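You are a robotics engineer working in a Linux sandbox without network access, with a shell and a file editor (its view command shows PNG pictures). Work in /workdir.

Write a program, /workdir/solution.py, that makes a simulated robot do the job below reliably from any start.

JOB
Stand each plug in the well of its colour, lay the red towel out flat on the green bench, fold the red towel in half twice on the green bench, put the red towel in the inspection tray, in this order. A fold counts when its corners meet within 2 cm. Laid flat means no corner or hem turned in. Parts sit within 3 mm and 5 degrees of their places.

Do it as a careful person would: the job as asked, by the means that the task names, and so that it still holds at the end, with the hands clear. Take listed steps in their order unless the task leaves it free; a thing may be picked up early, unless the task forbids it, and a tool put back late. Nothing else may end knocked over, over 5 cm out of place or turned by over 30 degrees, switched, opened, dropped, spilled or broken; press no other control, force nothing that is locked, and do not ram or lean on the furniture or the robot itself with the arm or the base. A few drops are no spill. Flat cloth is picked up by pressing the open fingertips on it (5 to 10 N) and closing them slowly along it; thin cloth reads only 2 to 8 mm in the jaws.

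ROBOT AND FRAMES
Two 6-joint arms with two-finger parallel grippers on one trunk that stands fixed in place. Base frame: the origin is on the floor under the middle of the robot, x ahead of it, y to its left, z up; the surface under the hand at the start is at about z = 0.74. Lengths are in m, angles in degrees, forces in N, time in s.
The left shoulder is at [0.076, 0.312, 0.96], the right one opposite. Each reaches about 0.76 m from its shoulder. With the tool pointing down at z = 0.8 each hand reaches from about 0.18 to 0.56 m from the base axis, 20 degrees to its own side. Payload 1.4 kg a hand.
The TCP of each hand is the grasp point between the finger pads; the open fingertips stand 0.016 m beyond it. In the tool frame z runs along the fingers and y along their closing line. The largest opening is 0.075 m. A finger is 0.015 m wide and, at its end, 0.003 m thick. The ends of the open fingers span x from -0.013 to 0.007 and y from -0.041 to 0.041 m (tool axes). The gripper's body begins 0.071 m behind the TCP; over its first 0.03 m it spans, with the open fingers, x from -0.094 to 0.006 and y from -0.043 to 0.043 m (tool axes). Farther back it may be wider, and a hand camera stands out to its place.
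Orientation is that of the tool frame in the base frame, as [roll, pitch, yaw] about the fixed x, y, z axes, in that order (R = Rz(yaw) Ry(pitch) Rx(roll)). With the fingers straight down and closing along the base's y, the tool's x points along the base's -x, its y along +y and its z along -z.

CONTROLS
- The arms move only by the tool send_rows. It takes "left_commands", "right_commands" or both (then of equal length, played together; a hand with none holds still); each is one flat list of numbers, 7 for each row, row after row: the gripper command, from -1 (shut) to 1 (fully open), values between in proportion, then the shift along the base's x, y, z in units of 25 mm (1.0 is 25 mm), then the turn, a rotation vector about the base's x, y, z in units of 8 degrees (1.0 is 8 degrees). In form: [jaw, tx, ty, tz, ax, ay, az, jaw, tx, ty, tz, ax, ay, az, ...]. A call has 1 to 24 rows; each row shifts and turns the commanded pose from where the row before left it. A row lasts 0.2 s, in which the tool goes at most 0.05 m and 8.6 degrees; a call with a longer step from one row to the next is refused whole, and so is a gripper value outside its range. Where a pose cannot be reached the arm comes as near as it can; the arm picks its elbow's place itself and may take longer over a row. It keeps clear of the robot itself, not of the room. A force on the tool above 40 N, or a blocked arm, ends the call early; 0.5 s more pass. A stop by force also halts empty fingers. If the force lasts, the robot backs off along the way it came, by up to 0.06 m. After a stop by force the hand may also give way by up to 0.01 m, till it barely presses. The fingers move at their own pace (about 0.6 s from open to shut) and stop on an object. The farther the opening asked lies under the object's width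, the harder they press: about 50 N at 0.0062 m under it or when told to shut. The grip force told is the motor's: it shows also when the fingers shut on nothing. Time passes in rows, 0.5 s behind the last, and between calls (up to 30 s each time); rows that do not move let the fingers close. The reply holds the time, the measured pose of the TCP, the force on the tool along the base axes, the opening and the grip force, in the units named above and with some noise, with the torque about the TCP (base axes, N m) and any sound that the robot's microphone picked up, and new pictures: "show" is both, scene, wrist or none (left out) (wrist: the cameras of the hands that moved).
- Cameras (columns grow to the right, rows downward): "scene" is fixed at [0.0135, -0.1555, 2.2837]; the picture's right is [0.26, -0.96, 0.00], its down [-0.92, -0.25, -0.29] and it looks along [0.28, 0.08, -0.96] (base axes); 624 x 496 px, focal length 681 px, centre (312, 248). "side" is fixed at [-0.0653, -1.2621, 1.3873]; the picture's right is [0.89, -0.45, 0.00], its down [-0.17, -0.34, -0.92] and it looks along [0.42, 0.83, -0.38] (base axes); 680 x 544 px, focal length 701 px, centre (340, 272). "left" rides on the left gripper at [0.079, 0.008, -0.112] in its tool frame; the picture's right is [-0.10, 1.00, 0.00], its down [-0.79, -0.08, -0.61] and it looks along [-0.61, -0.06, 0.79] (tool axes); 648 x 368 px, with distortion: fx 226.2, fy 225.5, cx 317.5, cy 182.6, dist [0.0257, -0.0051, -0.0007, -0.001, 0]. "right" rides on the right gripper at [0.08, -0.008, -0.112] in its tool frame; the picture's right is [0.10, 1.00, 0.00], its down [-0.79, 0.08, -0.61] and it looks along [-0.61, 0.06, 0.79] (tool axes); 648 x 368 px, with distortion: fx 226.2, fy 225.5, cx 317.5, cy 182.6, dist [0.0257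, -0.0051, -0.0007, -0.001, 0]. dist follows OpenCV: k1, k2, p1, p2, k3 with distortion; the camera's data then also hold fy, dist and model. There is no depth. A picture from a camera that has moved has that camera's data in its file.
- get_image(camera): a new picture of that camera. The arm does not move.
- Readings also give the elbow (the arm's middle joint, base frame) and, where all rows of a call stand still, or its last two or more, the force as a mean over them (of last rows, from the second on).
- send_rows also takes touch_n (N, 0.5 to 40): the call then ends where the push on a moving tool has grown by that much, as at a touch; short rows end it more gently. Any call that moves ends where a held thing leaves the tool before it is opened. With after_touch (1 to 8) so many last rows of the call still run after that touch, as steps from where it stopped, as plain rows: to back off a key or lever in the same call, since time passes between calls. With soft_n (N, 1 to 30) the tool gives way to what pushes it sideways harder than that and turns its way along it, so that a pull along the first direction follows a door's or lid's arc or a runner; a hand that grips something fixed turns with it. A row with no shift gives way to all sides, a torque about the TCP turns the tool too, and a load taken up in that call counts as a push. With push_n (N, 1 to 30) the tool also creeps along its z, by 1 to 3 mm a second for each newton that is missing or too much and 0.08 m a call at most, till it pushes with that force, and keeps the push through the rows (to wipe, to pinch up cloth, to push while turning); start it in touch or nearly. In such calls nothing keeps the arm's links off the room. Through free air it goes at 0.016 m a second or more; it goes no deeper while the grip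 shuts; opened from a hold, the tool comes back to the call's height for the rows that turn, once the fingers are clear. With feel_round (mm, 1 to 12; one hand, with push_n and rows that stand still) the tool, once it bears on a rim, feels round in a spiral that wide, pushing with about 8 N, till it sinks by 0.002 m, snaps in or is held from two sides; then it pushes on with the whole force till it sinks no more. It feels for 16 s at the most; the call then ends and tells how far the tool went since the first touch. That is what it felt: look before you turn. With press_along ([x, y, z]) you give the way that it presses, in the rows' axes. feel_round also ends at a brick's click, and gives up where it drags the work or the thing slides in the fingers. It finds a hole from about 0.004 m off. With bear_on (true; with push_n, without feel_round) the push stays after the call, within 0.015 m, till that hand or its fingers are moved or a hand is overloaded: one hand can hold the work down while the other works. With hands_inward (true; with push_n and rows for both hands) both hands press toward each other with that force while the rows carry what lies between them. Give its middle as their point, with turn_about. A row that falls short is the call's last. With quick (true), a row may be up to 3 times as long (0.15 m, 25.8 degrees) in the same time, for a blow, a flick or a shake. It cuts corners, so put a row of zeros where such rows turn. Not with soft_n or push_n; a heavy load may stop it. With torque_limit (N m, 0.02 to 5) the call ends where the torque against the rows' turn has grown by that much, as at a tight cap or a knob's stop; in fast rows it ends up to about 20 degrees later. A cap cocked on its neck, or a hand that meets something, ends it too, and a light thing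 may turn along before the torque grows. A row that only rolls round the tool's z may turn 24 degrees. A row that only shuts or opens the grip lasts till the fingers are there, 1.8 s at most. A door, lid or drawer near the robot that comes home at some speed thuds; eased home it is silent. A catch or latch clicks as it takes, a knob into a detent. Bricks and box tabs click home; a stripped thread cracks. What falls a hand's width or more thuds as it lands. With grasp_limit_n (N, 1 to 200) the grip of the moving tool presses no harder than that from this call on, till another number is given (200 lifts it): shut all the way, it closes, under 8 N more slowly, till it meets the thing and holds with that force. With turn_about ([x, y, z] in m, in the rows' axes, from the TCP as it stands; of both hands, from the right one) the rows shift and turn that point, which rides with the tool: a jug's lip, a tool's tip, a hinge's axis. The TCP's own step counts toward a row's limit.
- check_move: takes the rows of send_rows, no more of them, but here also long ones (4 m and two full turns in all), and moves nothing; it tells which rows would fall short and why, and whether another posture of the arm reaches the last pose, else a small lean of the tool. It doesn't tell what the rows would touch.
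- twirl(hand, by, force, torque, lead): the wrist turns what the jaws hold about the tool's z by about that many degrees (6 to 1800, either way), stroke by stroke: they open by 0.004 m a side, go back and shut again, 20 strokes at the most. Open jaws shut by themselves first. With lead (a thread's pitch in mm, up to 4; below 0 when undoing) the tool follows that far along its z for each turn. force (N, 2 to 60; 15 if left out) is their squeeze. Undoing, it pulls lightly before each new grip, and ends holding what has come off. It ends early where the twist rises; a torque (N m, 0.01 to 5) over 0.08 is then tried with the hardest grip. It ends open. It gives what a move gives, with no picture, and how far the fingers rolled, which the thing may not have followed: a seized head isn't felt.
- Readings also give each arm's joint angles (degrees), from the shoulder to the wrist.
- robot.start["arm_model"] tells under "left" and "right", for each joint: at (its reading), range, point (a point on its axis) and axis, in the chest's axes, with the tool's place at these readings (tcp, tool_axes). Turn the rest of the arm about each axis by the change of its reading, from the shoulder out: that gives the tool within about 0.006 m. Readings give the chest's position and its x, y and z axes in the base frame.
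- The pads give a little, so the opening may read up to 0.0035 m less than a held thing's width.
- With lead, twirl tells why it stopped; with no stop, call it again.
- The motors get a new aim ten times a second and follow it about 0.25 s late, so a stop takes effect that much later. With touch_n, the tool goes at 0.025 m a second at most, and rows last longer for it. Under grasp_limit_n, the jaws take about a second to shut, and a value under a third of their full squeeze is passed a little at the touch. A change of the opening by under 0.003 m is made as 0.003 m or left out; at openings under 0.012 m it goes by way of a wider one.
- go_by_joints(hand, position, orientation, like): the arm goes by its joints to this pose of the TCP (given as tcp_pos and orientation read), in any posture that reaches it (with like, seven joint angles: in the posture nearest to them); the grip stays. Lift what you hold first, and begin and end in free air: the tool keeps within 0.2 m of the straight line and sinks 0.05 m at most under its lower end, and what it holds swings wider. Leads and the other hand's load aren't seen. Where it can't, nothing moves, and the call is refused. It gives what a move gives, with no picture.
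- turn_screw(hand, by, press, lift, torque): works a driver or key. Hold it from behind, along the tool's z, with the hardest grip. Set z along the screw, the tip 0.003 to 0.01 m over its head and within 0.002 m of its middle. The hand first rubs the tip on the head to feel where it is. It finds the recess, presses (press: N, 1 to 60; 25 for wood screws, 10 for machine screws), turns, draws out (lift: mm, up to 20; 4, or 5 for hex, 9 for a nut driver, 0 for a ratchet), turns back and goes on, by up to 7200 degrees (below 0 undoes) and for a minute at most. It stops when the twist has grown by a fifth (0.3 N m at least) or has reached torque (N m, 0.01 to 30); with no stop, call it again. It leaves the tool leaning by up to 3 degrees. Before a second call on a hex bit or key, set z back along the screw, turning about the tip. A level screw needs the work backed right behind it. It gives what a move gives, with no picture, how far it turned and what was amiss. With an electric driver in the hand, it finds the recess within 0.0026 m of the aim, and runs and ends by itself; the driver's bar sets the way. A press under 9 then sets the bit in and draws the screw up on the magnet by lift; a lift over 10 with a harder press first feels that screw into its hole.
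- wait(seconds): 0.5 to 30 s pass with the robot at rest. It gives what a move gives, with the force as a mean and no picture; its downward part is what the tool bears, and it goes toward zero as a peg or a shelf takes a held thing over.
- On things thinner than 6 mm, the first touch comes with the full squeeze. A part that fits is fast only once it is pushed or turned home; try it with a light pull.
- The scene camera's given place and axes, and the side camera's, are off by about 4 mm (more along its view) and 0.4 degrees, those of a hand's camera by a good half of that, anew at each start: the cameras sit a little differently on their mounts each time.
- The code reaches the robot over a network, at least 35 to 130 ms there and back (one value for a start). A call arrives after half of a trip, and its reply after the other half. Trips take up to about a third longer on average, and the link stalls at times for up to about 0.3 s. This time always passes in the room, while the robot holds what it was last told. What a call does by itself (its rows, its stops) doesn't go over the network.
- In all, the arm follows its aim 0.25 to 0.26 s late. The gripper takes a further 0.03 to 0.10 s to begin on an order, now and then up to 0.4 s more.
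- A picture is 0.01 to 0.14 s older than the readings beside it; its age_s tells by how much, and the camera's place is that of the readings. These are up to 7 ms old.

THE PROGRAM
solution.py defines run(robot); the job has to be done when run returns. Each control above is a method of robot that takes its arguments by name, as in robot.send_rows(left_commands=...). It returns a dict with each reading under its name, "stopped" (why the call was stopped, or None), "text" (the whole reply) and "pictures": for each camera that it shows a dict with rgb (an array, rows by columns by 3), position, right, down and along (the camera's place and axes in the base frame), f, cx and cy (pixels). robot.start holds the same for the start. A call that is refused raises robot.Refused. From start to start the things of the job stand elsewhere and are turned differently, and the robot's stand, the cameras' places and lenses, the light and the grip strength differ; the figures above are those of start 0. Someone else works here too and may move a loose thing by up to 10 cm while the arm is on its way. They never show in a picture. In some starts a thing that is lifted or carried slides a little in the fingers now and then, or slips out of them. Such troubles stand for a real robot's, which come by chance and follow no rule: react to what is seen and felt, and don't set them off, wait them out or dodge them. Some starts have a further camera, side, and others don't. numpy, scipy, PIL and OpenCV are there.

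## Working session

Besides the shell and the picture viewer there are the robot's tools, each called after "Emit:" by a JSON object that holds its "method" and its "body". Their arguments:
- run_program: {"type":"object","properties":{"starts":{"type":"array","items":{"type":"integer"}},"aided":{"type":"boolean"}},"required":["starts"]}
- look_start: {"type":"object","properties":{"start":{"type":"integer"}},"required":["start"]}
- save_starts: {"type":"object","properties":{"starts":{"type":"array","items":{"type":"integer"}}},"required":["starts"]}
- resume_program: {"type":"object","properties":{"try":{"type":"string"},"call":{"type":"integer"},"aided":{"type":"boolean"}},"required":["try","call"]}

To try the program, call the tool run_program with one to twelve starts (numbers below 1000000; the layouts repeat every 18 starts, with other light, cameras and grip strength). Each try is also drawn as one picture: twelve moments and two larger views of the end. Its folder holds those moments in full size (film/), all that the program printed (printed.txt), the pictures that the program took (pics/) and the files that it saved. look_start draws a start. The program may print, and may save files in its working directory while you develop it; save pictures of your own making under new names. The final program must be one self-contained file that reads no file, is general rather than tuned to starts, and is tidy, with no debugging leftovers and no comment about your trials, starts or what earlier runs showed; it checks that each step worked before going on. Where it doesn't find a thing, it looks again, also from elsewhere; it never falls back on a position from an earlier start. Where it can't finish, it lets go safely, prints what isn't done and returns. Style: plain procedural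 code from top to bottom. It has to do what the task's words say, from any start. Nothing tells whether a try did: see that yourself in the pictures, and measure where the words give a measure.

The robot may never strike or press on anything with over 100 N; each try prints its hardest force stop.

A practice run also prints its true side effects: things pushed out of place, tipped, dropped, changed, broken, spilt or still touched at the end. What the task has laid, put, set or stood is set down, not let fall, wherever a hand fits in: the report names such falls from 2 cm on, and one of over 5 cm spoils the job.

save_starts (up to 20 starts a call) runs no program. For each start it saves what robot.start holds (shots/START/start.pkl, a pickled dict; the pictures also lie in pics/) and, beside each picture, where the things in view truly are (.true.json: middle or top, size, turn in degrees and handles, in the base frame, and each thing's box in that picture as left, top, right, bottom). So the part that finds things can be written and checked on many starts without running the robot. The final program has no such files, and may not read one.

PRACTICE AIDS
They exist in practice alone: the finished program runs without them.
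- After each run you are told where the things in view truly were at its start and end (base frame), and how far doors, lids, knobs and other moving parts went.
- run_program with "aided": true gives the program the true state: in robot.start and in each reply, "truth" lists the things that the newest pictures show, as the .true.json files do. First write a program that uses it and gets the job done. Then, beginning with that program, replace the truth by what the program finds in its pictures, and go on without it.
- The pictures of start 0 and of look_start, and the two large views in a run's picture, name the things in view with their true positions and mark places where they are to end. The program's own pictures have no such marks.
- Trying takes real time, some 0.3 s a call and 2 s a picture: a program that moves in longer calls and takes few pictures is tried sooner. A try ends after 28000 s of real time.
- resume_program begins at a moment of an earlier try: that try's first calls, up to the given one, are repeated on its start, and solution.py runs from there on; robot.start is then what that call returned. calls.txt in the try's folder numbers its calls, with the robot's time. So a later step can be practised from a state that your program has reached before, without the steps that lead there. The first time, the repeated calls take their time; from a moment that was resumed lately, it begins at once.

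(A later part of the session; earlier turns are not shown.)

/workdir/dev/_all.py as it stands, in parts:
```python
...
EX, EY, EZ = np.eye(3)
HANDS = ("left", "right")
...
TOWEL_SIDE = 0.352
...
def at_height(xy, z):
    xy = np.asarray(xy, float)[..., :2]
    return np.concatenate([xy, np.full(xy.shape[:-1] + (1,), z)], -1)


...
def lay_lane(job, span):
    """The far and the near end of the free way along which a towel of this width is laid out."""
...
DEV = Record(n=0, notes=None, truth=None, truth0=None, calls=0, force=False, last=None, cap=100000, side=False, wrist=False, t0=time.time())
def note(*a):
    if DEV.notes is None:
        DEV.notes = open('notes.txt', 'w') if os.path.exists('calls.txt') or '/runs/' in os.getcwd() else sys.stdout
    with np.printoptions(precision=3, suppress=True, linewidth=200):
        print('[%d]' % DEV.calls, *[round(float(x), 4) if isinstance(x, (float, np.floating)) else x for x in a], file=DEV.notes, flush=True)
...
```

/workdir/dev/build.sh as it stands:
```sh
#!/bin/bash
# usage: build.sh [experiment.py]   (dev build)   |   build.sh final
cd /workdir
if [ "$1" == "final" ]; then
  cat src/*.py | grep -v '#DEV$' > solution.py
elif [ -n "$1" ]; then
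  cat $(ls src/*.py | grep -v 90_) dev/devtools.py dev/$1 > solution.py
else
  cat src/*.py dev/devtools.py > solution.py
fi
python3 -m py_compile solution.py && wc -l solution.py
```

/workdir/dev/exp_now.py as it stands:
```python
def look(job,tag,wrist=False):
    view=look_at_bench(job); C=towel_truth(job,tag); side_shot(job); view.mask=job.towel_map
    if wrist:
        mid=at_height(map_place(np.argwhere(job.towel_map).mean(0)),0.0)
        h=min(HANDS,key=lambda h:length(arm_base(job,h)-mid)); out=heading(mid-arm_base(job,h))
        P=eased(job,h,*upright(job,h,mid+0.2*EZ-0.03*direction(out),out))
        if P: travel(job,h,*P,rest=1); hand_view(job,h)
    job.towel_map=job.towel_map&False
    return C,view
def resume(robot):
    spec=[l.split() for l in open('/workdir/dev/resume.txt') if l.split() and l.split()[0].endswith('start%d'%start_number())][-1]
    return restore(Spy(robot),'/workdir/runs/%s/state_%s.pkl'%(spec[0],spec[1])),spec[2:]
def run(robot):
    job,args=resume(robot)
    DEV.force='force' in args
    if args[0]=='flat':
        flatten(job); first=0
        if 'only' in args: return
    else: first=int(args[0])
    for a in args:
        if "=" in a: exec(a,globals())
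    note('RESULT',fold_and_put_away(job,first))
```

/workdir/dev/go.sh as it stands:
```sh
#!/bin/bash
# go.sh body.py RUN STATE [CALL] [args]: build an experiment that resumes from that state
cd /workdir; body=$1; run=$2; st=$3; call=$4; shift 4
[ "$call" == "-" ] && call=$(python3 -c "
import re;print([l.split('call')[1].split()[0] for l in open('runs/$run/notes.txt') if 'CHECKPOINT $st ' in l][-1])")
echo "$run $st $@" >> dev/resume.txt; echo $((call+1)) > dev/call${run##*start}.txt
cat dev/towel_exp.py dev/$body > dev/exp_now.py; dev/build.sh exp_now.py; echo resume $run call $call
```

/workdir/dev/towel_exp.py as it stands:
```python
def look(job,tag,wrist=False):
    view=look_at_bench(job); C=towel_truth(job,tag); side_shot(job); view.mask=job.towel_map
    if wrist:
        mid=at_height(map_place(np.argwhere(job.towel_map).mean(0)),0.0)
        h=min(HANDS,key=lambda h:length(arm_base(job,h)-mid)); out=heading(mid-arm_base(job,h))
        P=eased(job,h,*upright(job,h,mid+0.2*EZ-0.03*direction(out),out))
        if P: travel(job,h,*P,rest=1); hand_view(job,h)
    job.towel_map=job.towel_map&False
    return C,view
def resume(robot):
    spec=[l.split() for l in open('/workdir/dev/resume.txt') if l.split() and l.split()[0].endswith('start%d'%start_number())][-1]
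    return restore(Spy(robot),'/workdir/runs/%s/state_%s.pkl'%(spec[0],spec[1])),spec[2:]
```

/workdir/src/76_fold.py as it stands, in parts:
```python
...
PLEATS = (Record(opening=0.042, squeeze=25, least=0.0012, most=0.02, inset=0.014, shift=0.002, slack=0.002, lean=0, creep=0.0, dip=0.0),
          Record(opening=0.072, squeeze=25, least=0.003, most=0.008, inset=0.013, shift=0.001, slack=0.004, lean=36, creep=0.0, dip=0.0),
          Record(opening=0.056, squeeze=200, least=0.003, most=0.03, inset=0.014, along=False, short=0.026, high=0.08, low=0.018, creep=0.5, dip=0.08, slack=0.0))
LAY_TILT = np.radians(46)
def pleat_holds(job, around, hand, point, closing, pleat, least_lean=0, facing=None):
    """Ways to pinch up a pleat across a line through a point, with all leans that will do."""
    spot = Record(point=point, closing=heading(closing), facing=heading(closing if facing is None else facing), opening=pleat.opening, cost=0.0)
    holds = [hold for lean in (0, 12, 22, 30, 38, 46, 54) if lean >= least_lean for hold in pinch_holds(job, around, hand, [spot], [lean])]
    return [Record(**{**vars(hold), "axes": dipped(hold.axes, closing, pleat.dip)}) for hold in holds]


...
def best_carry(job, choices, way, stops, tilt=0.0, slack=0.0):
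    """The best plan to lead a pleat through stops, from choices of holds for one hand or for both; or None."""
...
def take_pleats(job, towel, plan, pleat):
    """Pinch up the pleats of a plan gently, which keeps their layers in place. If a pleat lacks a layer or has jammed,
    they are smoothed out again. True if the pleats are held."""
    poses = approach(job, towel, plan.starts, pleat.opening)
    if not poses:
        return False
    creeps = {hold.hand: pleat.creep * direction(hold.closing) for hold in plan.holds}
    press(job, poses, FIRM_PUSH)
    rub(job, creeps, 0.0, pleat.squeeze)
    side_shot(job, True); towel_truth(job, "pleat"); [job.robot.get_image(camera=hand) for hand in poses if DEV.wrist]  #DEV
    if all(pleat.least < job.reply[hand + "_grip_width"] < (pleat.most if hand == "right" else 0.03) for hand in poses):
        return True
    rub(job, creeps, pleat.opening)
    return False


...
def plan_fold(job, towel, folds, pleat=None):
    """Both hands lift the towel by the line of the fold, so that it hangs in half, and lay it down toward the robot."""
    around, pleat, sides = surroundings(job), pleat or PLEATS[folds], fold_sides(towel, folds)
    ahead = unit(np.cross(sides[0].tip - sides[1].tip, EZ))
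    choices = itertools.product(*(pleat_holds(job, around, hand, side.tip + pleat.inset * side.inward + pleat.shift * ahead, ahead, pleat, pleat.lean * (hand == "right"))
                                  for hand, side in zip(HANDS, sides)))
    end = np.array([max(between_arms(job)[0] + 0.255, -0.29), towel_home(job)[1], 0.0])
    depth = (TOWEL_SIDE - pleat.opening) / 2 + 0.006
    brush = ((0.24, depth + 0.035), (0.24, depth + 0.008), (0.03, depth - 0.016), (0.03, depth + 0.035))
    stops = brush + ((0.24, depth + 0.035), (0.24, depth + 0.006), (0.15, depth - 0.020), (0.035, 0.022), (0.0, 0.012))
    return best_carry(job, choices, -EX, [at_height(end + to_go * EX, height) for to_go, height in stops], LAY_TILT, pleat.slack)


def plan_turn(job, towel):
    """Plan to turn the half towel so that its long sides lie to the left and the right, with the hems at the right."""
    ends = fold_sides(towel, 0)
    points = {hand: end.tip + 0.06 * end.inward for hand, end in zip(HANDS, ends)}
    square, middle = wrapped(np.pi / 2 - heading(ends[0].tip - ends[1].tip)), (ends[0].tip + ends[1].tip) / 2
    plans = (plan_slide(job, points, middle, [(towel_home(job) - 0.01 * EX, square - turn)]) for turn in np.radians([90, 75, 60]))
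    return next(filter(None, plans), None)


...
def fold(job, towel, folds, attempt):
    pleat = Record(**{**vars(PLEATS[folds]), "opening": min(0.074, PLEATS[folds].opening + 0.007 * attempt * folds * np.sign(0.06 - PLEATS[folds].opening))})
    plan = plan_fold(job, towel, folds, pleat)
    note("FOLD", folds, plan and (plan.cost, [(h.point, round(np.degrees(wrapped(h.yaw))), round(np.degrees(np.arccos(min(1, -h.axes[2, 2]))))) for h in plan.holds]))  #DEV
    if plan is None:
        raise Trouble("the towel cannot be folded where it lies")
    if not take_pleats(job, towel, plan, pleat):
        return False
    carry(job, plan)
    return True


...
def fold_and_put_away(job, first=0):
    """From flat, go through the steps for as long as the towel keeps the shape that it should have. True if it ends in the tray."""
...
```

```bash
cd /workdir && cat src/00_head.py src/40_motion.py
```

```text
"""Stand six plugs in their wells, then flatten a towel, fold it twice and lay it in the tray.

All places are kept in the bench frame: origin in the middle of the bench top, x away from
the robot, y to its left, z up. Lengths are in m.
"""
import itertools
from types import SimpleNamespace as Record

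import cv2
import numpy as np
from scipy import ndimage
from scipy.optimize import least_squares

EX, EY, EZ = np.eye(3)
HANDS = ("left", "right")

# The things of the job.
BENCH_Z = 0.74
BENCH_HALF = np.array([0.3497, 0.4593])
BENCH_BEVEL = 0.0012
RACK_TOP = 0.024
RACK_HALF = np.array([0.0385, 0.1203])
WELLS_MIDDLE = np.array([0.0078, 0.0019, 0.0])
WELL_PITCH = 0.040
WELL_FLOOR = 0.008
TRAY_FLOOR = 0.004
TRAY_AHEAD = 0.161
TRAY_HALF = 0.119
COLOURS = ("white", "yellow", "orange", "green", "blue", "black")
FOOT_RADIUS = {colour: 0.009 + 0.0015 * i for i, colour in enumerate(COLOURS)}
FOOT_TOP = 0.020
PLUG_TOP = 0.056
PLUG_ROW = ([-0.012, -0.112, 0.0], [0.012, 0.112, WELL_FLOOR + PLUG_TOP])
HANDLE_RADIUS = 0.0072
LYING_HEIGHT = 0.0095
LYING_TILT = dict(zip(COLOURS, np.radians([93, 96, 97, 100, 100, 94])))
TOWEL_SIDE = 0.352

# The robot.
ARM_BASE = {"left": np.array([0.06, 0.3, 0.96]), "right": np.array([0.06, -0.3, 0.96])}
SHOULDER_OUT, UPPER_ARM, FOREARM, WRIST = 0.02, 0.264, 0.2523, 0.074
FOREARM_BEND = np.radians(13.76)
TCP_FROM_WRIST = np.array([0.044, 0.0, 0.1665])
JOINT_RANGE = np.radians([[-148, 148], [-88, 118], [22, 175], [-88, 88], [-88, 88], [-118, 118]])
SLAB = ([-0.10, -0.43, 0.797], [0.16, 0.43, 0.86])
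POST = ([-0.14, -0.05, 0.0], [-0.02, 0.05, 2.0])
FULL_OPEN = 0.075
TIP = 0.016

# Handling the plugs.
GRIP_HEIGHT = 0.045
PLUG_OPENING = 0.030
CARRY_RISE = 0.09
RELAY_COST = 3.0
HOLDS = list(itertools.product(HANDS, (0, 12, 24, 36, 46, 54, 60, -15, -30, -42, -48)))
TOUCH = 12.0

# Handling the towel.
CLOTH_LEAST = 0.0007
LONGEST_HANG = 0.47
LIGHT_PUSH, FIRM_PUSH = 4.0, 8.0
FULL_SQUEEZE = 200
SLIDE_OPENING = 0.070
CORNER_MISSING = 0.011
SPAN_SHORT = 0.022

# The map of the bench: x down the rows, y along the columns.
CELL = 0.002
MAP_HALF = BENCH_HALF + 0.10


class Trouble(Exception):
    """A step of the job could not be done."""


class Slipped(Exception):
    """A hand has lost what it held."""


# ---------------------------------------------------------------- moving

def finger_corners(opening, side):
    """Corners of a hull round one finger, in the tool frame."""
    levels = ((TIP, -0.010, 0.003), (-0.064, -0.094, 0.027))
    return np.array([[x, side * (opening / 2 + y), z] for z, back, thick in levels
                     for x in (back, 0.006) for y in (0.0, thick)])


def arm_balls(job, hand, q, opening=FULL_OPEN):
    """Middles and radii of balls that cover the hand and the arm, in the bench frame."""
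    place, axes, (shoulder, elbow, wrist, cuff) = chain(hand, q)
    half = opening / 2
    tool = np.array([[-0.002, side * (half + 0.002), 0.008, 0.009] for side in (-1, 1)]
                    + [[-0.018, side * (half + 0.006), -0.022, 0.022] for side in (-1, 1)]
                    + [[x, side * (half + 0.010), -0.056, 0.020] for side in (-1, 1) for x in (-0.008, -0.044, -0.078)]
                    + [[-0.044, 0, -0.085, 0.056], [-0.044, 0, -0.140, 0.036], [0.030, 0, -0.125, 0.020],
                       [0.085, 0, -0.117, 0.028]])
    motor = cuff + 0.055 * unit(np.cross(cuff - wrist, np.cross(EZ, direction(q[0]))))
    links = [motor, cuff, (cuff + wrist) / 2, *np.linspace(wrist, elbow, 6), *np.linspace(elbow, shoulder, 5)[1:]]
    middles = np.vstack([place + tool[:, :3] @ axes.T, links])
    return (middles - job.origin) @ job.frame, np.r_[tool[:, 3], 0.04, 0.045, 0.06, [0.045] * 5, 0.06, [0.045] * 4]


def arm_mask(job, view, hand):
    """The pixels of a view that an arm may cover."""
    mask = np.zeros(view.light.shape, np.uint8)
    for middle, radius in zip(*arm_balls(job, hand, read_joints(job, hand), job.reply[hand + "_grip_width"])):
        depth = (middle - view.place) @ view.axes[:, 2]
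        if depth > 0.4 * length(middle - view.place):
            size = view.focal[0] * (1.15 * radius + 0.015) * length(middle - view.place) / depth ** 2
            cv2.circle(mask, tuple(np.round(project(view, middle)).astype(int).tolist()), int(size), 1, -1)
    return mask > 0


def stand_mask(job, view):
    """The pixels of a view that the slab under the arms covers."""
    return shape_mask(view, (np.array(list(itertools.product(*np.transpose(SLAB)))) - job.origin) @ job.frame)


def box_distance(points, low, high):
    return length(np.maximum(np.maximum(low - points, points - high), 0))


def leaflet_distance(job, points):
    if job.leaflet is None:
        return np.ones(np.shape(points)[:-1])
    local = (points - job.leaflet.foot) @ job.leaflet.axes
    return box_distance(local, [0, -job.leaflet.half, -0.2], [0.3, job.leaflet.half, 0.315])


def fixed_distance(job, points):
    """Distance of points from the robot's own stand, from the leaflet and from the row of plugs once it is complete."""
    in_base = points @ job.frame.T + job.origin
    distances = [box_distance(in_base, *SLAB), box_distance(in_base, *POST), leaflet_distance(job, points)]
    if len(job.seated) == len(COLOURS):
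        distances.append(box_distance((points - in_rack(job.rack, WELLS_MIDDLE)) @ rotation(EZ * job.rack[2]), *PLUG_ROW))
    return np.min(distances, 0)


def arm_gap(balls, others):
    return (length(balls[0][:, None] - others[0]) - balls[1][:, None] - others[1]).min()


def room(job, hand, q, opening=FULL_OPEN, other=None):
    """Least gap between this arm and the stand, the leaflet and the other arm."""
    middles, radii = arm_balls(job, hand, q, opening)
    gap = (fixed_distance(job, middles) - radii)[:-2].min()
    return gap if other is None else min(gap, arm_gap((middles, radii), other))


def other_hand(hand):
    return HANDS[1 - HANDS.index(hand)]


def is_holding(job, hand):
    return job.arms[hand].least_width > 0


def other_balls(job, hand):
    return arm_balls(job, other_hand(hand), read_joints(job, other_hand(hand)))


def send(job, rows, **options):
    """Play rows (by hand) in calls of 24 at most, until one is stopped."""
    count = len(next(iter(rows.values())))
    show = options.pop("show", None)
    for first in range(0, count, 24):
        commands = {hand + "_commands": np.ravel(steps[first:first + 24]).tolist() for hand, steps in rows.items()}
        last = {"show": show} if show and first + 24 >= count else {}
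        job.reply = job.robot.send_rows(**commands, **options, **last)
        for hand in HANDS:
            if job.reply[hand + "_grip_width"] < job.arms[hand].least_width:
                job.arms[hand].least_width = -1.0
                raise Slipped("it slipped out of the %s hand" % hand)
        if job.reply["stopped"]:
            return False
    return True


def jaw(job, hand):
    return float(np.clip(2 * job.arms[hand].opening / FULL_OPEN - 1, -1, 1))


def follow(job, paths, speed=0.15, rest=0, **options):
    """Lead hands through poses of the motors (base frame) in straight lines, in step with each other."""
    rows = {hand: [] for hand in paths}
    here = {hand: read_pose(job.reply, hand) for hand in paths}
    for goals in zip(*paths.values()):
        goals = dict(zip(paths, goals))
        steps = {hand: np.r_[(goals[hand][0] - here[hand][0]) / 0.025,
                             np.degrees(rotation_vector(goals[hand][1] @ here[hand][1].T)) / 8] for hand in paths}
        count = max(1, *(int(np.ceil(max(length(step[:3]) / (8 * speed), length(step[3:]) / min(1.0, 8 * speed))))
                         for step in steps.values()))
        for hand in paths:
            rows[hand] += [[jaw(job, hand), *steps[hand] / count]] * count
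        here = goals
    for hand in paths:
        rows[hand] += [[jaw(job, hand), 0, 0, 0, 0, 0, 0]] * rest
    return send(job, rows, **options)


def move(job, paths, **options):
    """Lead hands through true poses (bench frame) in straight lines."""
    return follow(job, {hand: [chain(hand, motor_joints(job, hand, np.asarray(place, float), axes))[:2]
                               for place, axes in path] for hand, path in paths.items()}, **options)


def shift(job, hand, by, **options):
    place, axes = read_pose(job.reply, hand)
    return follow(job, {hand: [(place + job.frame @ by, axes)]}, **options)


def set_jaws(job, hands, opening, rows=1, **options):
    """Open or shut the jaws of one hand or of several, over so many rows."""
    steps = {}
    for hand in [hands] if isinstance(hands, str) else hands:
        before = 2 * job.reply[hand + "_grip_width"] / FULL_OPEN - 1
        job.arms[hand].opening, job.arms[hand].least_width = opening, -1.0
        steps[hand] = [[value, 0, 0, 0, 0, 0, 0] for value in np.linspace(min(before, 1), jaw(job, hand), rows + 1)[1:]]
    return send(job, steps, **options)


def joint_path(job, hand, goal, height):
    """Joint angles from here to the goal with the fingertips at least so high, clear of everything; or None."""
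    here, other = read_joints(job, hand), other_balls(job, hand)
    opening = job.reply[hand + "_grip_width"]

    def raised(q, by):
        place, axes, _ = chain(hand, q)
        return joints_for(hand, place + by * EZ, axes)

    def tip_height(q):
        return chain(hand, q)[0][2] - TIP - job.origin[2]

    wanted = min(0.015, room(job, hand, here, opening, other) - 0.003, room(job, hand, goal, opening, other) - 0.003)
    lowest = min(height, tip_height(here), tip_height(goal)) - 0.01
    folded = lambda q: np.r_[q[0], FOLDED[1:5], q[5]]
    for stops in ([], [raised((here + goal) / 2, 0.05)], [raised(here, 0.06), raised(goal, 0.06)],
                  [raised(here, 0.14), raised(goal, 0.14)], [folded((here + goal) / 2)], [folded(here), folded(goal)]):
        stops = [here, *stops, goal]
        path = []
        for a, b in zip(stops, stops[1:]):
            turn = np.degrees(max(np.abs(b - a).max(), length(rotation_vector(chain(hand, b)[1] @ chain(hand, a)[1].T))))
            path += list(np.linspace(a, b, 2 + int(max(turn / 7.5, length(chain(hand, b)[0] - chain(hand, a)[0]) / 0.036)))[1:])
        if all(slack(q) > min(0, slack(here)) and tip_height(q) > lowest and room(job, hand, q, opening, other) > wanted
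               for q in path):
            return path
    return None


def swing(job, hand, goal, height=0.10, beside=False, **options):
    """Go through free air to these joint angles. The other arm makes way, unless this one is to work beside it."""
    path = joint_path(job, hand, goal, height)
    tight = path is None or min(arm_gap(arm_balls(job, hand, q), other_balls(job, hand)) for q in path) < 0.05
    if tight and not beside and not is_holding(job, other_hand(hand)):
        park(job, other_hand(hand), away=True)
        path = joint_path(job, hand, goal, height)
    if path is None:
        raise Trouble("the %s arm has no clear way" % hand)
    return follow(job, {hand: [chain(hand, q)[:2] for q in path]}, **{"speed": 0.22, **options})


def travel(job, hand, place, axes, height=0.10, beside=False, **options):
    """Go to a pose by way of free air: up, across and down."""
    here, held = pose(job, hand)
    if here[2] - TIP < height - 0.01:
        move(job, {hand: [(at_height(here, height + TIP), held)]})
    if place[2] - TIP >= height - 0.01:
        return swing(job, hand, motor_joints(job, hand, place, axes), height, beside, **options)
    swing(job, hand, motor_joints(job, hand, at_height(place, height + TIP), axes), height, beside)
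    return move(job, {hand: [(place, axes)]}, **options)


FOLDED = np.radians([0, -28, 118, 82, 0, 0])


def covered_share(job, hand, q, points):
    """The share of these points that the arm would hide from the scene camera."""
    middles, radii = arm_balls(job, hand, q)
    sights = unit(points - job.scene.place)
    off = length(np.cross(sights[:, None], middles - job.scene.place))
    return np.mean(np.any(off < 1.15 * radii + 0.02, 1))


def park(job, hand, keep_in_view=None, away=False):
    """Fold the arm out of the way of the other one, or out of the scene camera's sight of some points."""
    here = read_joints(job, hand)
    if keep_in_view is not None and covered_share(job, hand, here, keep_in_view) == 0:
        return
    outward = 1 if hand == "left" else -1
    choices = [np.r_[np.radians(turn) * outward, FOLDED[1:]] for turn in ([75] if away else range(-60, 136, 15))]
    cost = lambda q: abs(q[0] - here[0]) + (0 if away else 300 * covered_share(job, hand, q, keep_in_view))
    place, axes = pose(job, hand)
    if place[2] < 0.10:
        move(job, {hand: [(at_height(place, 0.11), axes)]})
    for q in sorted(choices, key=cost):
        if np.abs(q - here).max() < 0.05:
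            return
        path = joint_path(job, hand, q, 0.10)
        if path is not None:
            follow(job, {hand: [chain(hand, step)[:2] for step in path]}, speed=0.22)
            return
```

```bash
cd /workdir && cp -r src dev/src_1335 && python3 - <<'E'
import re
p='src/76_fold.py'; s=open(p).read()
s=s.replace('''Record(opening=0.072, squeeze=25, least=0.003, most=0.008, inset=0.013, shift=0.001, slack=0.004, lean=36, creep=0.0, dip=0.0),''','''Record(opening=0.044, squeeze=25, least=0.0027, most=0.008, inset=0.013, shift=0.001, slack=0.004, lean=0, creep=0.0, dip=0.0),''')
s=s.replace('''if all(pleat.least < job.reply[hand + "_grip_width"] < (pleat.most if hand == "right" else 0.03) for hand in poses):''','''if pleat.least < job.reply["right_grip_width"] < pleat.most and all(job.reply[hand + "_grip_width"] > 0.0012 for hand in poses):''')
old=s[s.index("    depth = (TOWEL_SIDE - pleat.opening) / 2 + 0.006"):s.index("def plan_turn")]
new='''    depth, run = (TOWEL_SIDE - pleat.opening) / 2 + 0.006, min(lay_lane(job, TOWEL_SIDE)[0][0] - end[0], 0.32)
    ways = ([at_height(end + to_go * EX, height) for to_go, height in
             ((run - less, depth + 0.03), (run - less, depth + 0.001), (0.135, depth - 0.018), (0.035, 0.022), (0.0, 0.012))] for less in (0.0, 0.04, 0.08))
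    return next(filter(None, (best_carry(job, choices, -EX, stops, LAY_TILT, pleat.slack) for stops in ways)), None)


'''
s=s.replace(old,new)
s=s.replace('''choices = itertools.product(*(pleat_holds(job, around, hand, side.tip + pleat.inset * side.inward + pleat.shift * ahead, ahead, pleat, pleat.lean * (hand == "right"))
                                  for hand, side in zip(HANDS, sides)))''','''choices = list(itertools.product(*(pleat_holds(job, around, hand, side.tip + pleat.inset * side.inward + pleat.shift * ahead, ahead, pleat)
                                       for hand, side in zip(HANDS, sides))))''')
s=s.replace('''    pleat = Record(**{**vars(PLEATS[folds]), "opening": min(0.074, PLEATS[folds].opening + 0.007 * attempt * folds * np.sign(0.06 - PLEATS[folds].opening))})
''','''    pleat = PLEATS[folds]
''')
open(p,'w').write(s)
E
cat dev/t51.py; cat dev/t47.py; cat dev/fl.py | head -50; ls runs | tail -20
```

```text
import sys; sys.path.insert(0,'/workdir/dev')
from t47 import *
for run,st,f in (('068_start41','s181',0),('065_start42','f2',1),('065_start36','f2',1),('039_start5','f2',1),('064_start23','f2',1)):
    job,towel=load(run,st); t=time.time(); p=plan_fold(job,towel,f)
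    print(run,p and (p.cost,[(h.point,round(np.degrees(wrapped(h.yaw))),round(np.degrees(np.arccos(-h.axes[2,2])))) for h in p.holds], [[round(np.degrees(np.arcsin(a[0,2]))) for _,a in p.paths[h][::4]] for h in HANDS]),time.time()-t)
import sys; sys.path.insert(0,'/workdir/dev')
from lib import *
import time
def load(run,state):
    d,calls=pickle.load(open('/workdir/runs/%s/state_%s.pkl'%(run,state),'rb'))
    job=Record(**d); vs=[(f,pickle.load(open(f,'rb'))['calls']) for f in sorted(glob.glob('/workdir/runs/%s/v/*_scene.pkl'%run))]
    f=min(vs,key=lambda v:abs(v[1]-calls))[0]; return job,towel_in(load_view(f))
if __name__=='__main__':
  for run,st in (('064_start27','s407'),('064_start35','s362'),('064_start32','s328'),('064_start24',None)):
    if not st: continue
    job,towel=load(run,st); t=time.time(); p=plan_overhang(job,towel); print(run,p and p.cost,time.time()-t, has_shape(towel,0))
    for x in (-0.19,-0.1):
        pts={h:np.array([x,towel_home(job)[1]+s*0.116,0]) for h,s in zip(HANDS,(1,-1))}
        p=plan_slide(job,pts,(pts['left']+pts['right'])/2,[(towel_home(job)+0.131*EX,0.0)]); print('  pull',p and p.cost)
  job,towel=load('058_start5','f4')
  for v in ({},dict(opening=0.054, inset=0.016, along=True, short=0.018, high=0.09)):
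    vars(PLEATS[2]).update(v); p=plan_tray(job,towel); print(p and (p.cost,[(h.point,np.degrees(h.yaw),np.degrees(np.arccos(-h.axes[2,2]))) for h in p.holds]))
import sys,re,glob
import numpy as np
only=sys.argv[2:] 
for d in sorted(glob.glob('/workdir/runs/%s*'%sys.argv[1]),key=lambda s:int(s.split('start')[1])):
    if only and d.split('start')[1] not in only: continue
    print('==',d.split('/')[-1]); out=[]
    for l in open(d+'/notes.txt'):
        m=re.match(r'\[(\d+)\] (.*)',l)
        if not m: continue
        n,t=m.groups()
        nums=lambda s:','.join('%.0f'%float(x) for x in re.findall(r'-?\d+\.?\d*(?:e-?\d+)?',s))
        if t.startswith('CHECKPOINT plugs'): out.append('plugs@'+n)
        elif t.startswith('TOWEL look'):
            v=re.findall(r'\[([^\]]*)\]',t); g=np.array(v[1].split(),float)
            out.append('\n  %s o%s t%s g%s'%(n,t.split('open ')[1].split()[0],t.split('top ')[1].split()[0][2:],','.join('%d'%x for x in g)))
        elif t.startswith('FLAT'):
            v=re.findall(r'\[([^\]]*)\]',t); out.append('F '+t.split()[1]+(' m%s s%s'%(nums(v[0]),v[1].split(',')[0].strip()[:3]) if v else ''))
        elif t.startswith('SHAPE'): out.append('S '+t.split()[2]+' '+nums(t[t.index('['):]))
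        elif t.startswith(('COMB','BY HEM','DRAG','SLIPPED','AGAIN','IN TRAY','CRASH')): out.append(re.sub(r'\s+',' ',t)[:40])
        elif t.startswith(('IRON','STRETCH','FOLD')): out.append(' '.join(t.split()[:2])[:13])
        elif t.startswith('pinched') and out and any(o.startswith(('FOLD','S ')) for o in out[-4:]): out.append('w%.1f'%(float(t.split(' w ')[1].split()[0])*1000))
    print(' '.join(out))
065_start50
065_start53
066_start41
067_start41
068_start41
069_start41
070_start41
071_start41
072_start54
072_start55
072_start56
072_start57
072_start58
072_start60
072_start61
072_start62
072_start64
072_start65
072_start68
072_start71
```

```bash
cd /workdir && cat > dev/t12_body.py <<'E'
def run(robot):
    job,args=resume(robot)
    DEV.force='force' in args
    for a in args:
        if "=" in a: exec(a,globals())
    first=int(args[0])
    if first<3:
        DEV.last=3; fold_and_put_away(job,first); DEV.last=None
    note('RESULT',fold_and_put_away(job,4))
E
dev/go.sh t12_body.py 068_start41 s181 181 0 force && python3 dev/t51.py 2>&1 | cut -c1-260
```

```text
2561 solution.py
resume 068_start41 call 181
068_start41 (np.float64(0.7388577367995528), [(array([-0.148,  0.31 ,  0.   ]), -98, 0), (array([-0.193, -0.008,  0.   ]), 82, 0)], [[0, 0, 5, 26, 46, 46, 46, 46, 39], [0, 0, 5, 26, 46, 46, 46, 46, 38]]) 0.7050275802612305
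065_start42 (np.float64(6.655525915315431), [(array([-0.152,  0.165,  0.   ]), -86, 12), (array([-0.143,  0.018,  0.   ]), 94, 38)], [[1, 1, 6, 28, 45, 45, 44, 41], [-2, -2, 2, 21, 35, 35, 33, 31]]) 0.6347348690032959
065_start36 (np.float64(7.493407546161813), [(array([-0.169,  0.141,  0.   ]), -85, 22), (array([-0.155, -0.006,  0.   ]), 95, 38)], [[2, 2, 6, 24, 42, 42, 41, 39], [-3, -3, 1, 18, 35, 34, 33, 29]]) 0.6263232231140137
039_start5 (np.float64(7.191993911441499), [(array([-0.166,  0.257,  0.   ]), -92, 30), (array([-0.171,  0.111,  0.   ]), 88, 30)], [[-1, -1, 4, 24, 39, 38, 38, 36], [1, 1, 6, 24, 39, 38, 38, 36]]) 0.6491787433624268
064_start23 (np.float64(7.006881807457284), [(array([-0.168,  0.253,  0.   ]), -86, 12), (array([-0.158,  0.105,  0.   ]), 94, 38)], [[1, 1, 6, 28, 45, 44, 45, 45], [-2, -2, 2, 21, 35, 34, 34, 33]]) 0.6387789249420166
```

Emit:
{"method": "resume_program", "body": {"try": "068_start41", "call": 181, "aided": true}}

```text
start 41: the program ran to its end; ended at 526 s after 104 calls; force stops 0; side effects: kt white on the floor; kt yellow on the floor; kt orange on the floor; kt green on the floor; kt blue on the floor; kt black on the floor; picture: runs/073_start41/film.png
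truly, at the start (base frame, m): white setting plug middle [0.359, 0.187, 0.768], turned -33.0 degrees; yellow setting plug middle [0.316, 0.2, 0.768], turned -112.0 degrees; orange setting plug middle [0.542, 0.149, 0.768], turned 27.0 degrees; green setting plug middle [0.463, 0.13, 0.768], turned -95.0 degrees; blue setting plug middle [0.477, 0.247, 0.768], turned -91.0 degrees; black setting plug middle [0.356, 0.131, 0.768], turned -125.0 degrees; red towel middle [0.462, -0.087, 0.76], its own corners [[0.484, -0.096, 0.741], [0.523, -0.2, 0.755], [0.392, -0.033, 0.741], [0.467, 0.024, 0.741]], 21% lying open; green bench top [0.598, -0.18, 0.74], turned -90.0 degrees; inspection tray top [0.497, -0.47, 0.744], turned -90.0 degrees; inspection tray middle [0.458, -0.47, 0.752], turned -90.0 degrees
truly, at the end (base frame, m): yellow setting plug middle [0.302, 0.302, 0.01], turned 57.0 degrees; red towel middle [0.489, -0.47, 0.751], its own corners [[0.566, -0.558, 0.746], [0.546, -0.565, 0.745], [0.534, -0.562, 0.749], [0.541, -0.563, 0.747]], 25% lying open; green bench top [0.598, -0.18, 0.74], turned -90.0 degrees; inspection tray top [0.497, -0.47, 0.744], turned -90.0 degrees; inspection tray middle [0.458, -0.47, 0.752], turned -90.0 degrees
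```

```bash
cd /workdir && python3 dev/fl.py 073; cut -c1-230 runs/073_start41/notes.txt | tail -60; ls runs/073_start41/pics | tr '\n' ' '; cat dev/tw.py dev/wv.py
```

```text
== 073_start41

  183 o0.99 t008 g356,500,350,350,499,355 FOLD 0 w2.5 w2.5 
  211 o0.5 t01 g5,353,348,351,346,5 S 0.496 174,175,350,355,7 
  230 o0.51 t01 g5,356,351,354,349,5 S 0.499 173,176,353,356,6 FOLD 1 w3.4 w3.1 
  260 o0.28 t022 g24,45,38,22,15,8 IN TRAY False [-91.219 456.619 0. ] S 0.265 176,178,187,192,20 
  262 o0.28 t022 g24,45,38,22,15,8 S 0.265 176,178,187,192,20 w5.0 
  284 o0.25 t035 g21,32,26,13,6,7 IN TRAY True [-2.803 1.839 0. ] S 0.241 165,173,177,185,13
[187] view left agree 16 surprise 0.2 [-0.152 -0.223  0.495] [0.105 0.093 0.038]
[187]   wrong 0.0
[190] view right agree 30 surprise 0.7 [-0.661  0.035  0.649] [-0.038  0.123 -0.009]
[190]   wrong 0.0
[197] pinched left [-0.147  0.313  0.017] F [-2.4, 0.5, 8.0] w 0.0025 24.3  [-0.147  0.314  0.001]
[197] pinched right [-0.193 -0.013  0.017] F [-2.3, 0.2, 8.3] w 0.0025 24.4  [-0.193 -0.013  0.001]
[198] TOWEL pleat [-0.305  0.347  0.001  0.014  0.301  0.001 -0.037 -0.049  0.001 -0.355 -0.001  0.004] open 0.91 top 0.017 gaps [322. 478. 352. 354. 477. 322.]
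[200]   carried left [0.029 0.335 0.196] F [-1.8, 0.3, 0.7] w 0.0025 24.1  [0.04  0.335 0.184] -44.9583
[200]   carried right [0.028 0.013 0.195] F [-3.3, -0.3, 0.0] w 0.0025 24.8  [0.039 0.014 0.184] -45.2853
[201] TOWEL carried [ 0.03   0.348  0.021  0.046  0.339  0.028  0.031 -0.002  0.032  0.018  0.005  0.022] open 0.14 top 0.194 gaps [ 20. 350. 343. 341. 335.  18.]
[203]   carried left [-0.285  0.337  0.026] F [0.7, -1.5, -1.9] w 0.0025 24.2  [-0.275  0.337  0.013] -39.9895
[203]   carried right [-0.283  0.012  0.027] F [1.1, 0.3, -1.2] w 0.0025 24.5  [-0.273  0.012  0.015] -38.8236
[204] TOWEL carried [-0.117  0.35   0.001 -0.112  0.348  0.002 -0.114 -0.003  0.001 -0.113  0.002  0.001] open 0.5 top 0.025 gaps [  5. 353. 348. 351. 346.   5.]
[211] TOWEL look [-0.118  0.35   0.001 -0.113  0.348  0.002 -0.115 -0.003  0.001 -0.113  0.002  0.001] open 0.5 top 0.01 gaps [  5. 353. 348. 351. 346.   5.]
[212] CHECKPOINT f1 call 212 clock 386.7
[212] SHAPE 1 0.496 [173.726 174.989 350.45  355.227] 6.8289
[215] view left agree 17 surprise 0.1 [-0.026 -0.171 -0.172] [-0.038 -0.05   0.056]
[215]   wrong 0.0
[218] view right agree 28 surprise 0.1 [-0.346 -0.022 -0.005] [-0.046  0.032  0.012]
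[218]   wrong 0.0
[222] slide 2.3038 {'left': np.float64(0.0018525449696211865), 'right': np.float64(0.002082211863181041)}
[224] slid left [-0.054  0.183  0.03 ] F [2.2, -1.0, 9.2] w 0.0698 0.1 
[224] slid right [-0.281  0.175  0.018] F [-0.7, -2.8, 6.8] w 0.0698 0.1 
[230] TOWEL look [ 0.016  0.098  0.001  0.014  0.093  0.001 -0.34   0.085  0.001 -0.335  0.083  0.001] open 0.51 top 0.01 gaps [  5. 356. 351. 354. 349.   5.]
[231] CHECKPOINT f2 call 231 clock 423.4
[231] SHAPE 1 0.499 [172.795 176.168 352.79  356.084] 5.9292
[231] FOLD 1 (np.float64(7.202607162282699), [(array([-0.165,  0.251,  0.   ]), -88, 30), (array([-0.161,  0.103,  0.   ]), 92, 30)])
[234] view left agree 51 surprise 0.3 [ 0.036 -0.157  0.327] [0.113 0.109 0.037]
[234]   wrong 0.0
[237] view right agree 49 surprise 0.8 [-0.38  -0.035  0.24 ] [-0.209  0.098  0.027]
[237]   wrong 0.0
[246] pinched left [-0.163  0.248  0.018] F [0.4, 0.7, 8.7] w 0.0034 26.9  [-0.163  0.24   0.005]
[246] pinched right [-0.159  0.105  0.018] F [-0.7, -2.2, 11.9] w 0.0031 24.3  [-0.159  0.113  0.005]
[247] TOWEL pleat [ 0.003  0.095  0.001 -0.001  0.091  0.002 -0.301  0.073  0.001 -0.305  0.075  0.002] open 0.45 top 0.028 gaps [  6. 305. 309. 301. 304.   5.]
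[249]   carried left [0.028 0.249 0.194] F [-1.1, -0.4, 0.3] w 0.0034 26.1  [0.038 0.242 0.184] -38.8746
[249]   carried right [0.027 0.099 0.192] F [0.0, -0.5, 0.6] w 0.0028 23.3  [0.037 0.107 0.182] -38.6459
[250] TOWEL carried [0.056 0.1   0.005 0.057 0.085 0.032 0.048 0.077 0.031 0.055 0.086 0.032] open 0.07 top 0.196 gaps [31. 36. 30. 12.  2. 11.]
[252]   carried left [-0.281  0.242  0.023] F [0.8, 0.0, 1.0] w 0.0034 26.8  [-0.272  0.235  0.012] -34.7536
[252]   carried right [-0.283  0.107  0.024] F [1.0, -0.4, -0.3] w 0.0028 23.7  [-0.274  0.114  0.013] -34.2609
[253] TOWEL carried [-0.098  0.091  0.003 -0.119  0.082  0.001 -0.135  0.066  0.006 -0.131  0.073  0.004] open 0.27 top 0.023 gaps [23. 45. 38. 23. 15.  8.]
[260] TOWEL look [-0.097  0.091  0.003 -0.119  0.082  0.001 -0.134  0.066  0.006 -0.131  0.073  0.003] open 0.28 top 0.022 gaps [24. 45. 38. 22. 15.  8.]
[261] CHECKPOINT end call 261 clock 488.9
[261] IN TRAY False [-91.219 456.619   0.   ]
[261] SHAPE 2 0.265 [175.562 177.619 187.217 191.509] 19.8153
[262] TOWEL look [-0.097  0.091  0.003 -0.119  0.082  0.001 -0.134  0.066  0.006 -0.131  0.073  0.003] open 0.28 top 0.022 gaps [24. 45. 38. 22. 15.  8.]
[263] CHECKPOINT f4 call 263 clock 488.9
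[263] SHAPE 2 0.265 [175.57  177.831 187.145 191.657] 19.888
[266] view right agree 0 surprise 0.0 [0. 0. 0.] [0. 0. 0.]
[266]   wrong 0.0
[273] pinched right [-0.195  0.113  0.018] F [-2.5, -3.4, 9.2] w 0.005 11.7  [-0.195  0.114  0.002]
[274] TOWEL pleat [-0.114  0.085  0.015 -0.136  0.081  0.012 -0.162  0.089  0.015 -0.157  0.084  0.013] open 0.25 top 0.033 gaps [23. 48. 43. 27. 21.  7.]
[276]   carried right [-0.103 -0.26   0.088] F [-2.9, 1.6, 0.2] w 0.0047 10.1  [-0.099 -0.252  0.074] -30.2263
[277] TOWEL carried [-0.038 -0.282  0.044 -0.053 -0.284  0.067 -0.062 -0.276  0.079 -0.058 -0.28   0.074] open 0.22 top 0.099 gaps [28. 43. 36. 17.  9.  8.]
[278]   carried right [-0.111 -0.358  0.033] F [2.6, -2.1, 3.6] w 0.0047 11.5  [-0.105 -0.352  0.019] -22.3911
[279] TOWEL carried [-0.034 -0.378  0.009 -0.058 -0.382  0.023 -0.066 -0.374  0.028 -0.063 -0.376  0.028] open 0.23 top 0.046 gaps [28. 37. 35. 12.  9.  4.]
[284] TOWEL look [-0.032 -0.378  0.006 -0.052 -0.385  0.005 -0.064 -0.382  0.009 -0.057 -0.383  0.007] open 0.25 top 0.035 gaps [21. 32. 26. 13.  6.  7.]
[285] CHECKPOINT end call 285 clock 525.4
[285] IN TRAY True [-2.803  1.839  0.   ]
[285] SHAPE 2 0.241 [164.6   172.629 177.113 184.678] 13.2331
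[285] RESULT True
219_side.json 219_side.png 221_scene.json 221_scene.png 222_side.json 222_side.png 225_left.json 225_left.png 228_right.json 228_right.png 237_side.json 237_side.png 240_side.json 240_side.png 244_side.json 244_side.png 251_scene.json 251_scene.png 252_side.json 252_side.png 255_left.json 255_left.png 258_right.json 258_right.png 271_scene.json 271_scene.png 272_side.json 272_side.png 275_left.json 275_left.png 278_right.json 278_right.png 289_side.json 289_side.png 292_side.json 292_side.png 295_side.json 295_side.png 303_scene.json 303_scene.png 304_side.json 304_side.png 305_scene.json 305_scene.png 306_side.json 306_side.png 309_right.json 309_right.png 317_side.json 317_side.png 321_side.json 321_side.png 323_side.json 323_side.png 328_scene.json 328_scene.png 329_side.json 329_side.png # tw.py RUN [cams] [cols] [size] [first] [last]: crops round the red towel
import cv2,glob,sys,numpy as np,os
a=sys.argv[1:]+[None]*6
r=a[0] if '_' in a[0] else sorted(os.listdir('/workdir/runs'))[-int(a[0])]; pat=a[1] or 'side,scene,left,right'; cols=int(a[2] or 6); S=int(a[3] or 250)
fs=sorted((f for p in pat.split(',') for f in glob.glob(f'/workdir/runs/{r}/pics/*{p}.png') if '/000_' not in f),key=lambda f:int(os.path.basename(f).split('_')[0]))
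fs=fs[int(a[4] or 0):int(a[5]) if a[5] else None]; ims=[]
for f in fs:
    i=cv2.imread(f); g=i.astype(np.float32); red=(g[...,2]-g[...,1]-np.abs(g[...,1]-g[...,0]))/(g.sum(2)+30)>0.13
    n,l,st,_=cv2.connectedComponentsWithStats(cv2.morphologyEx(red.astype(np.uint8),cv2.MORPH_CLOSE,np.ones((9,9))))
    if n>1:
        x,y,w,h,_=st[1+np.argmax(st[1:,4])]; s=max(w,h,150)*1.25; c=(x+w/2,y+h/2)
    else: s=max(i.shape[:2]); c=(i.shape[1]/2,i.shape[0]/2)
    k=S/s; o=cv2.warpAffine(cv2.GaussianBlur(i,(0,0),max(0.01,0.35/k if k<1 else 0.01)),np.array([[k,0,S/2-k*c[0]],[0,k,S/2-k*c[1]]]),(S,S),flags=cv2.INTER_CUBIC)
    cv2.putText(o,os.path.basename(f)[:-4],(2,12),0,0.45,(255,0,255),1); ims.append(o)
cols=min(cols,len(ims)); out=np.zeros((-(-len(ims)//cols)*S,cols*S,3),np.uint8)
for k,i in enumerate(ims): out[k//cols*S:(k//cols+1)*S,k%cols*S:(k%cols+1)*S]=i
cv2.imwrite('/workdir/dev/a.png',out); print(len(ims))
# wv.py cols width start:from-to[:cam] ...: stored views
import sys,glob,pickle,cv2,numpy as np
cols=int(sys.argv[1]); W=int(sys.argv[2]); ims=[]
for a in sys.argv[3:]:
    a=a.split(':'); r=glob.glob('/workdir/runs/*%s'%a[0])[-1] if '_' in a[0] else sorted(glob.glob('/workdir/runs/*_start%s'%a[0]))[-1]
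    lo,hi=map(int,a[1].split('-'))
    for f in sorted(glob.glob(r+'/v/*.pkl')):
        v=pickle.load(open(f,'rb'))
        if lo<=v['calls']<=hi and (len(a)<3 or v['name'][0] in a[2]):
            i=cv2.imdecode(v['png'],1)
            if v['name']=='scene':
                c=(np.array([-0.15,0.05,0])-v['place'])@v['axes']; c=c[:2]/c[2]*v['focal']+v['centre']
                i=cv2.getRectSubPix(i,(440,250),tuple(map(float,c)))
            else: i=i[0:270,80:560]
            o=cv2.resize(i,(W,W*9//16),interpolation=cv2.INTER_CUBIC); cv2.putText(o,'%s %s %d'%(r.split('start')[1],v['name'],v['calls']),(2,14),0,0.5,(255,0,255),1); ims.append(o)
H=W*9//16; cols=min(cols,len(ims)); out=np.zeros((-(-len(ims)//cols)*H,cols*W,3),np.uint8)
for k,i in enumerate(ims): out[k//cols*H:(k//cols+1)*H,k%cols*W:(k%cols+1)*W]=i
cv2.imwrite('/workdir/dev/a.png',out); print(len(ims))
```

```bash
cd /workdir && python3 dev/tw.py 073_start41 side,scene 5 300 6
```

```text
16
```

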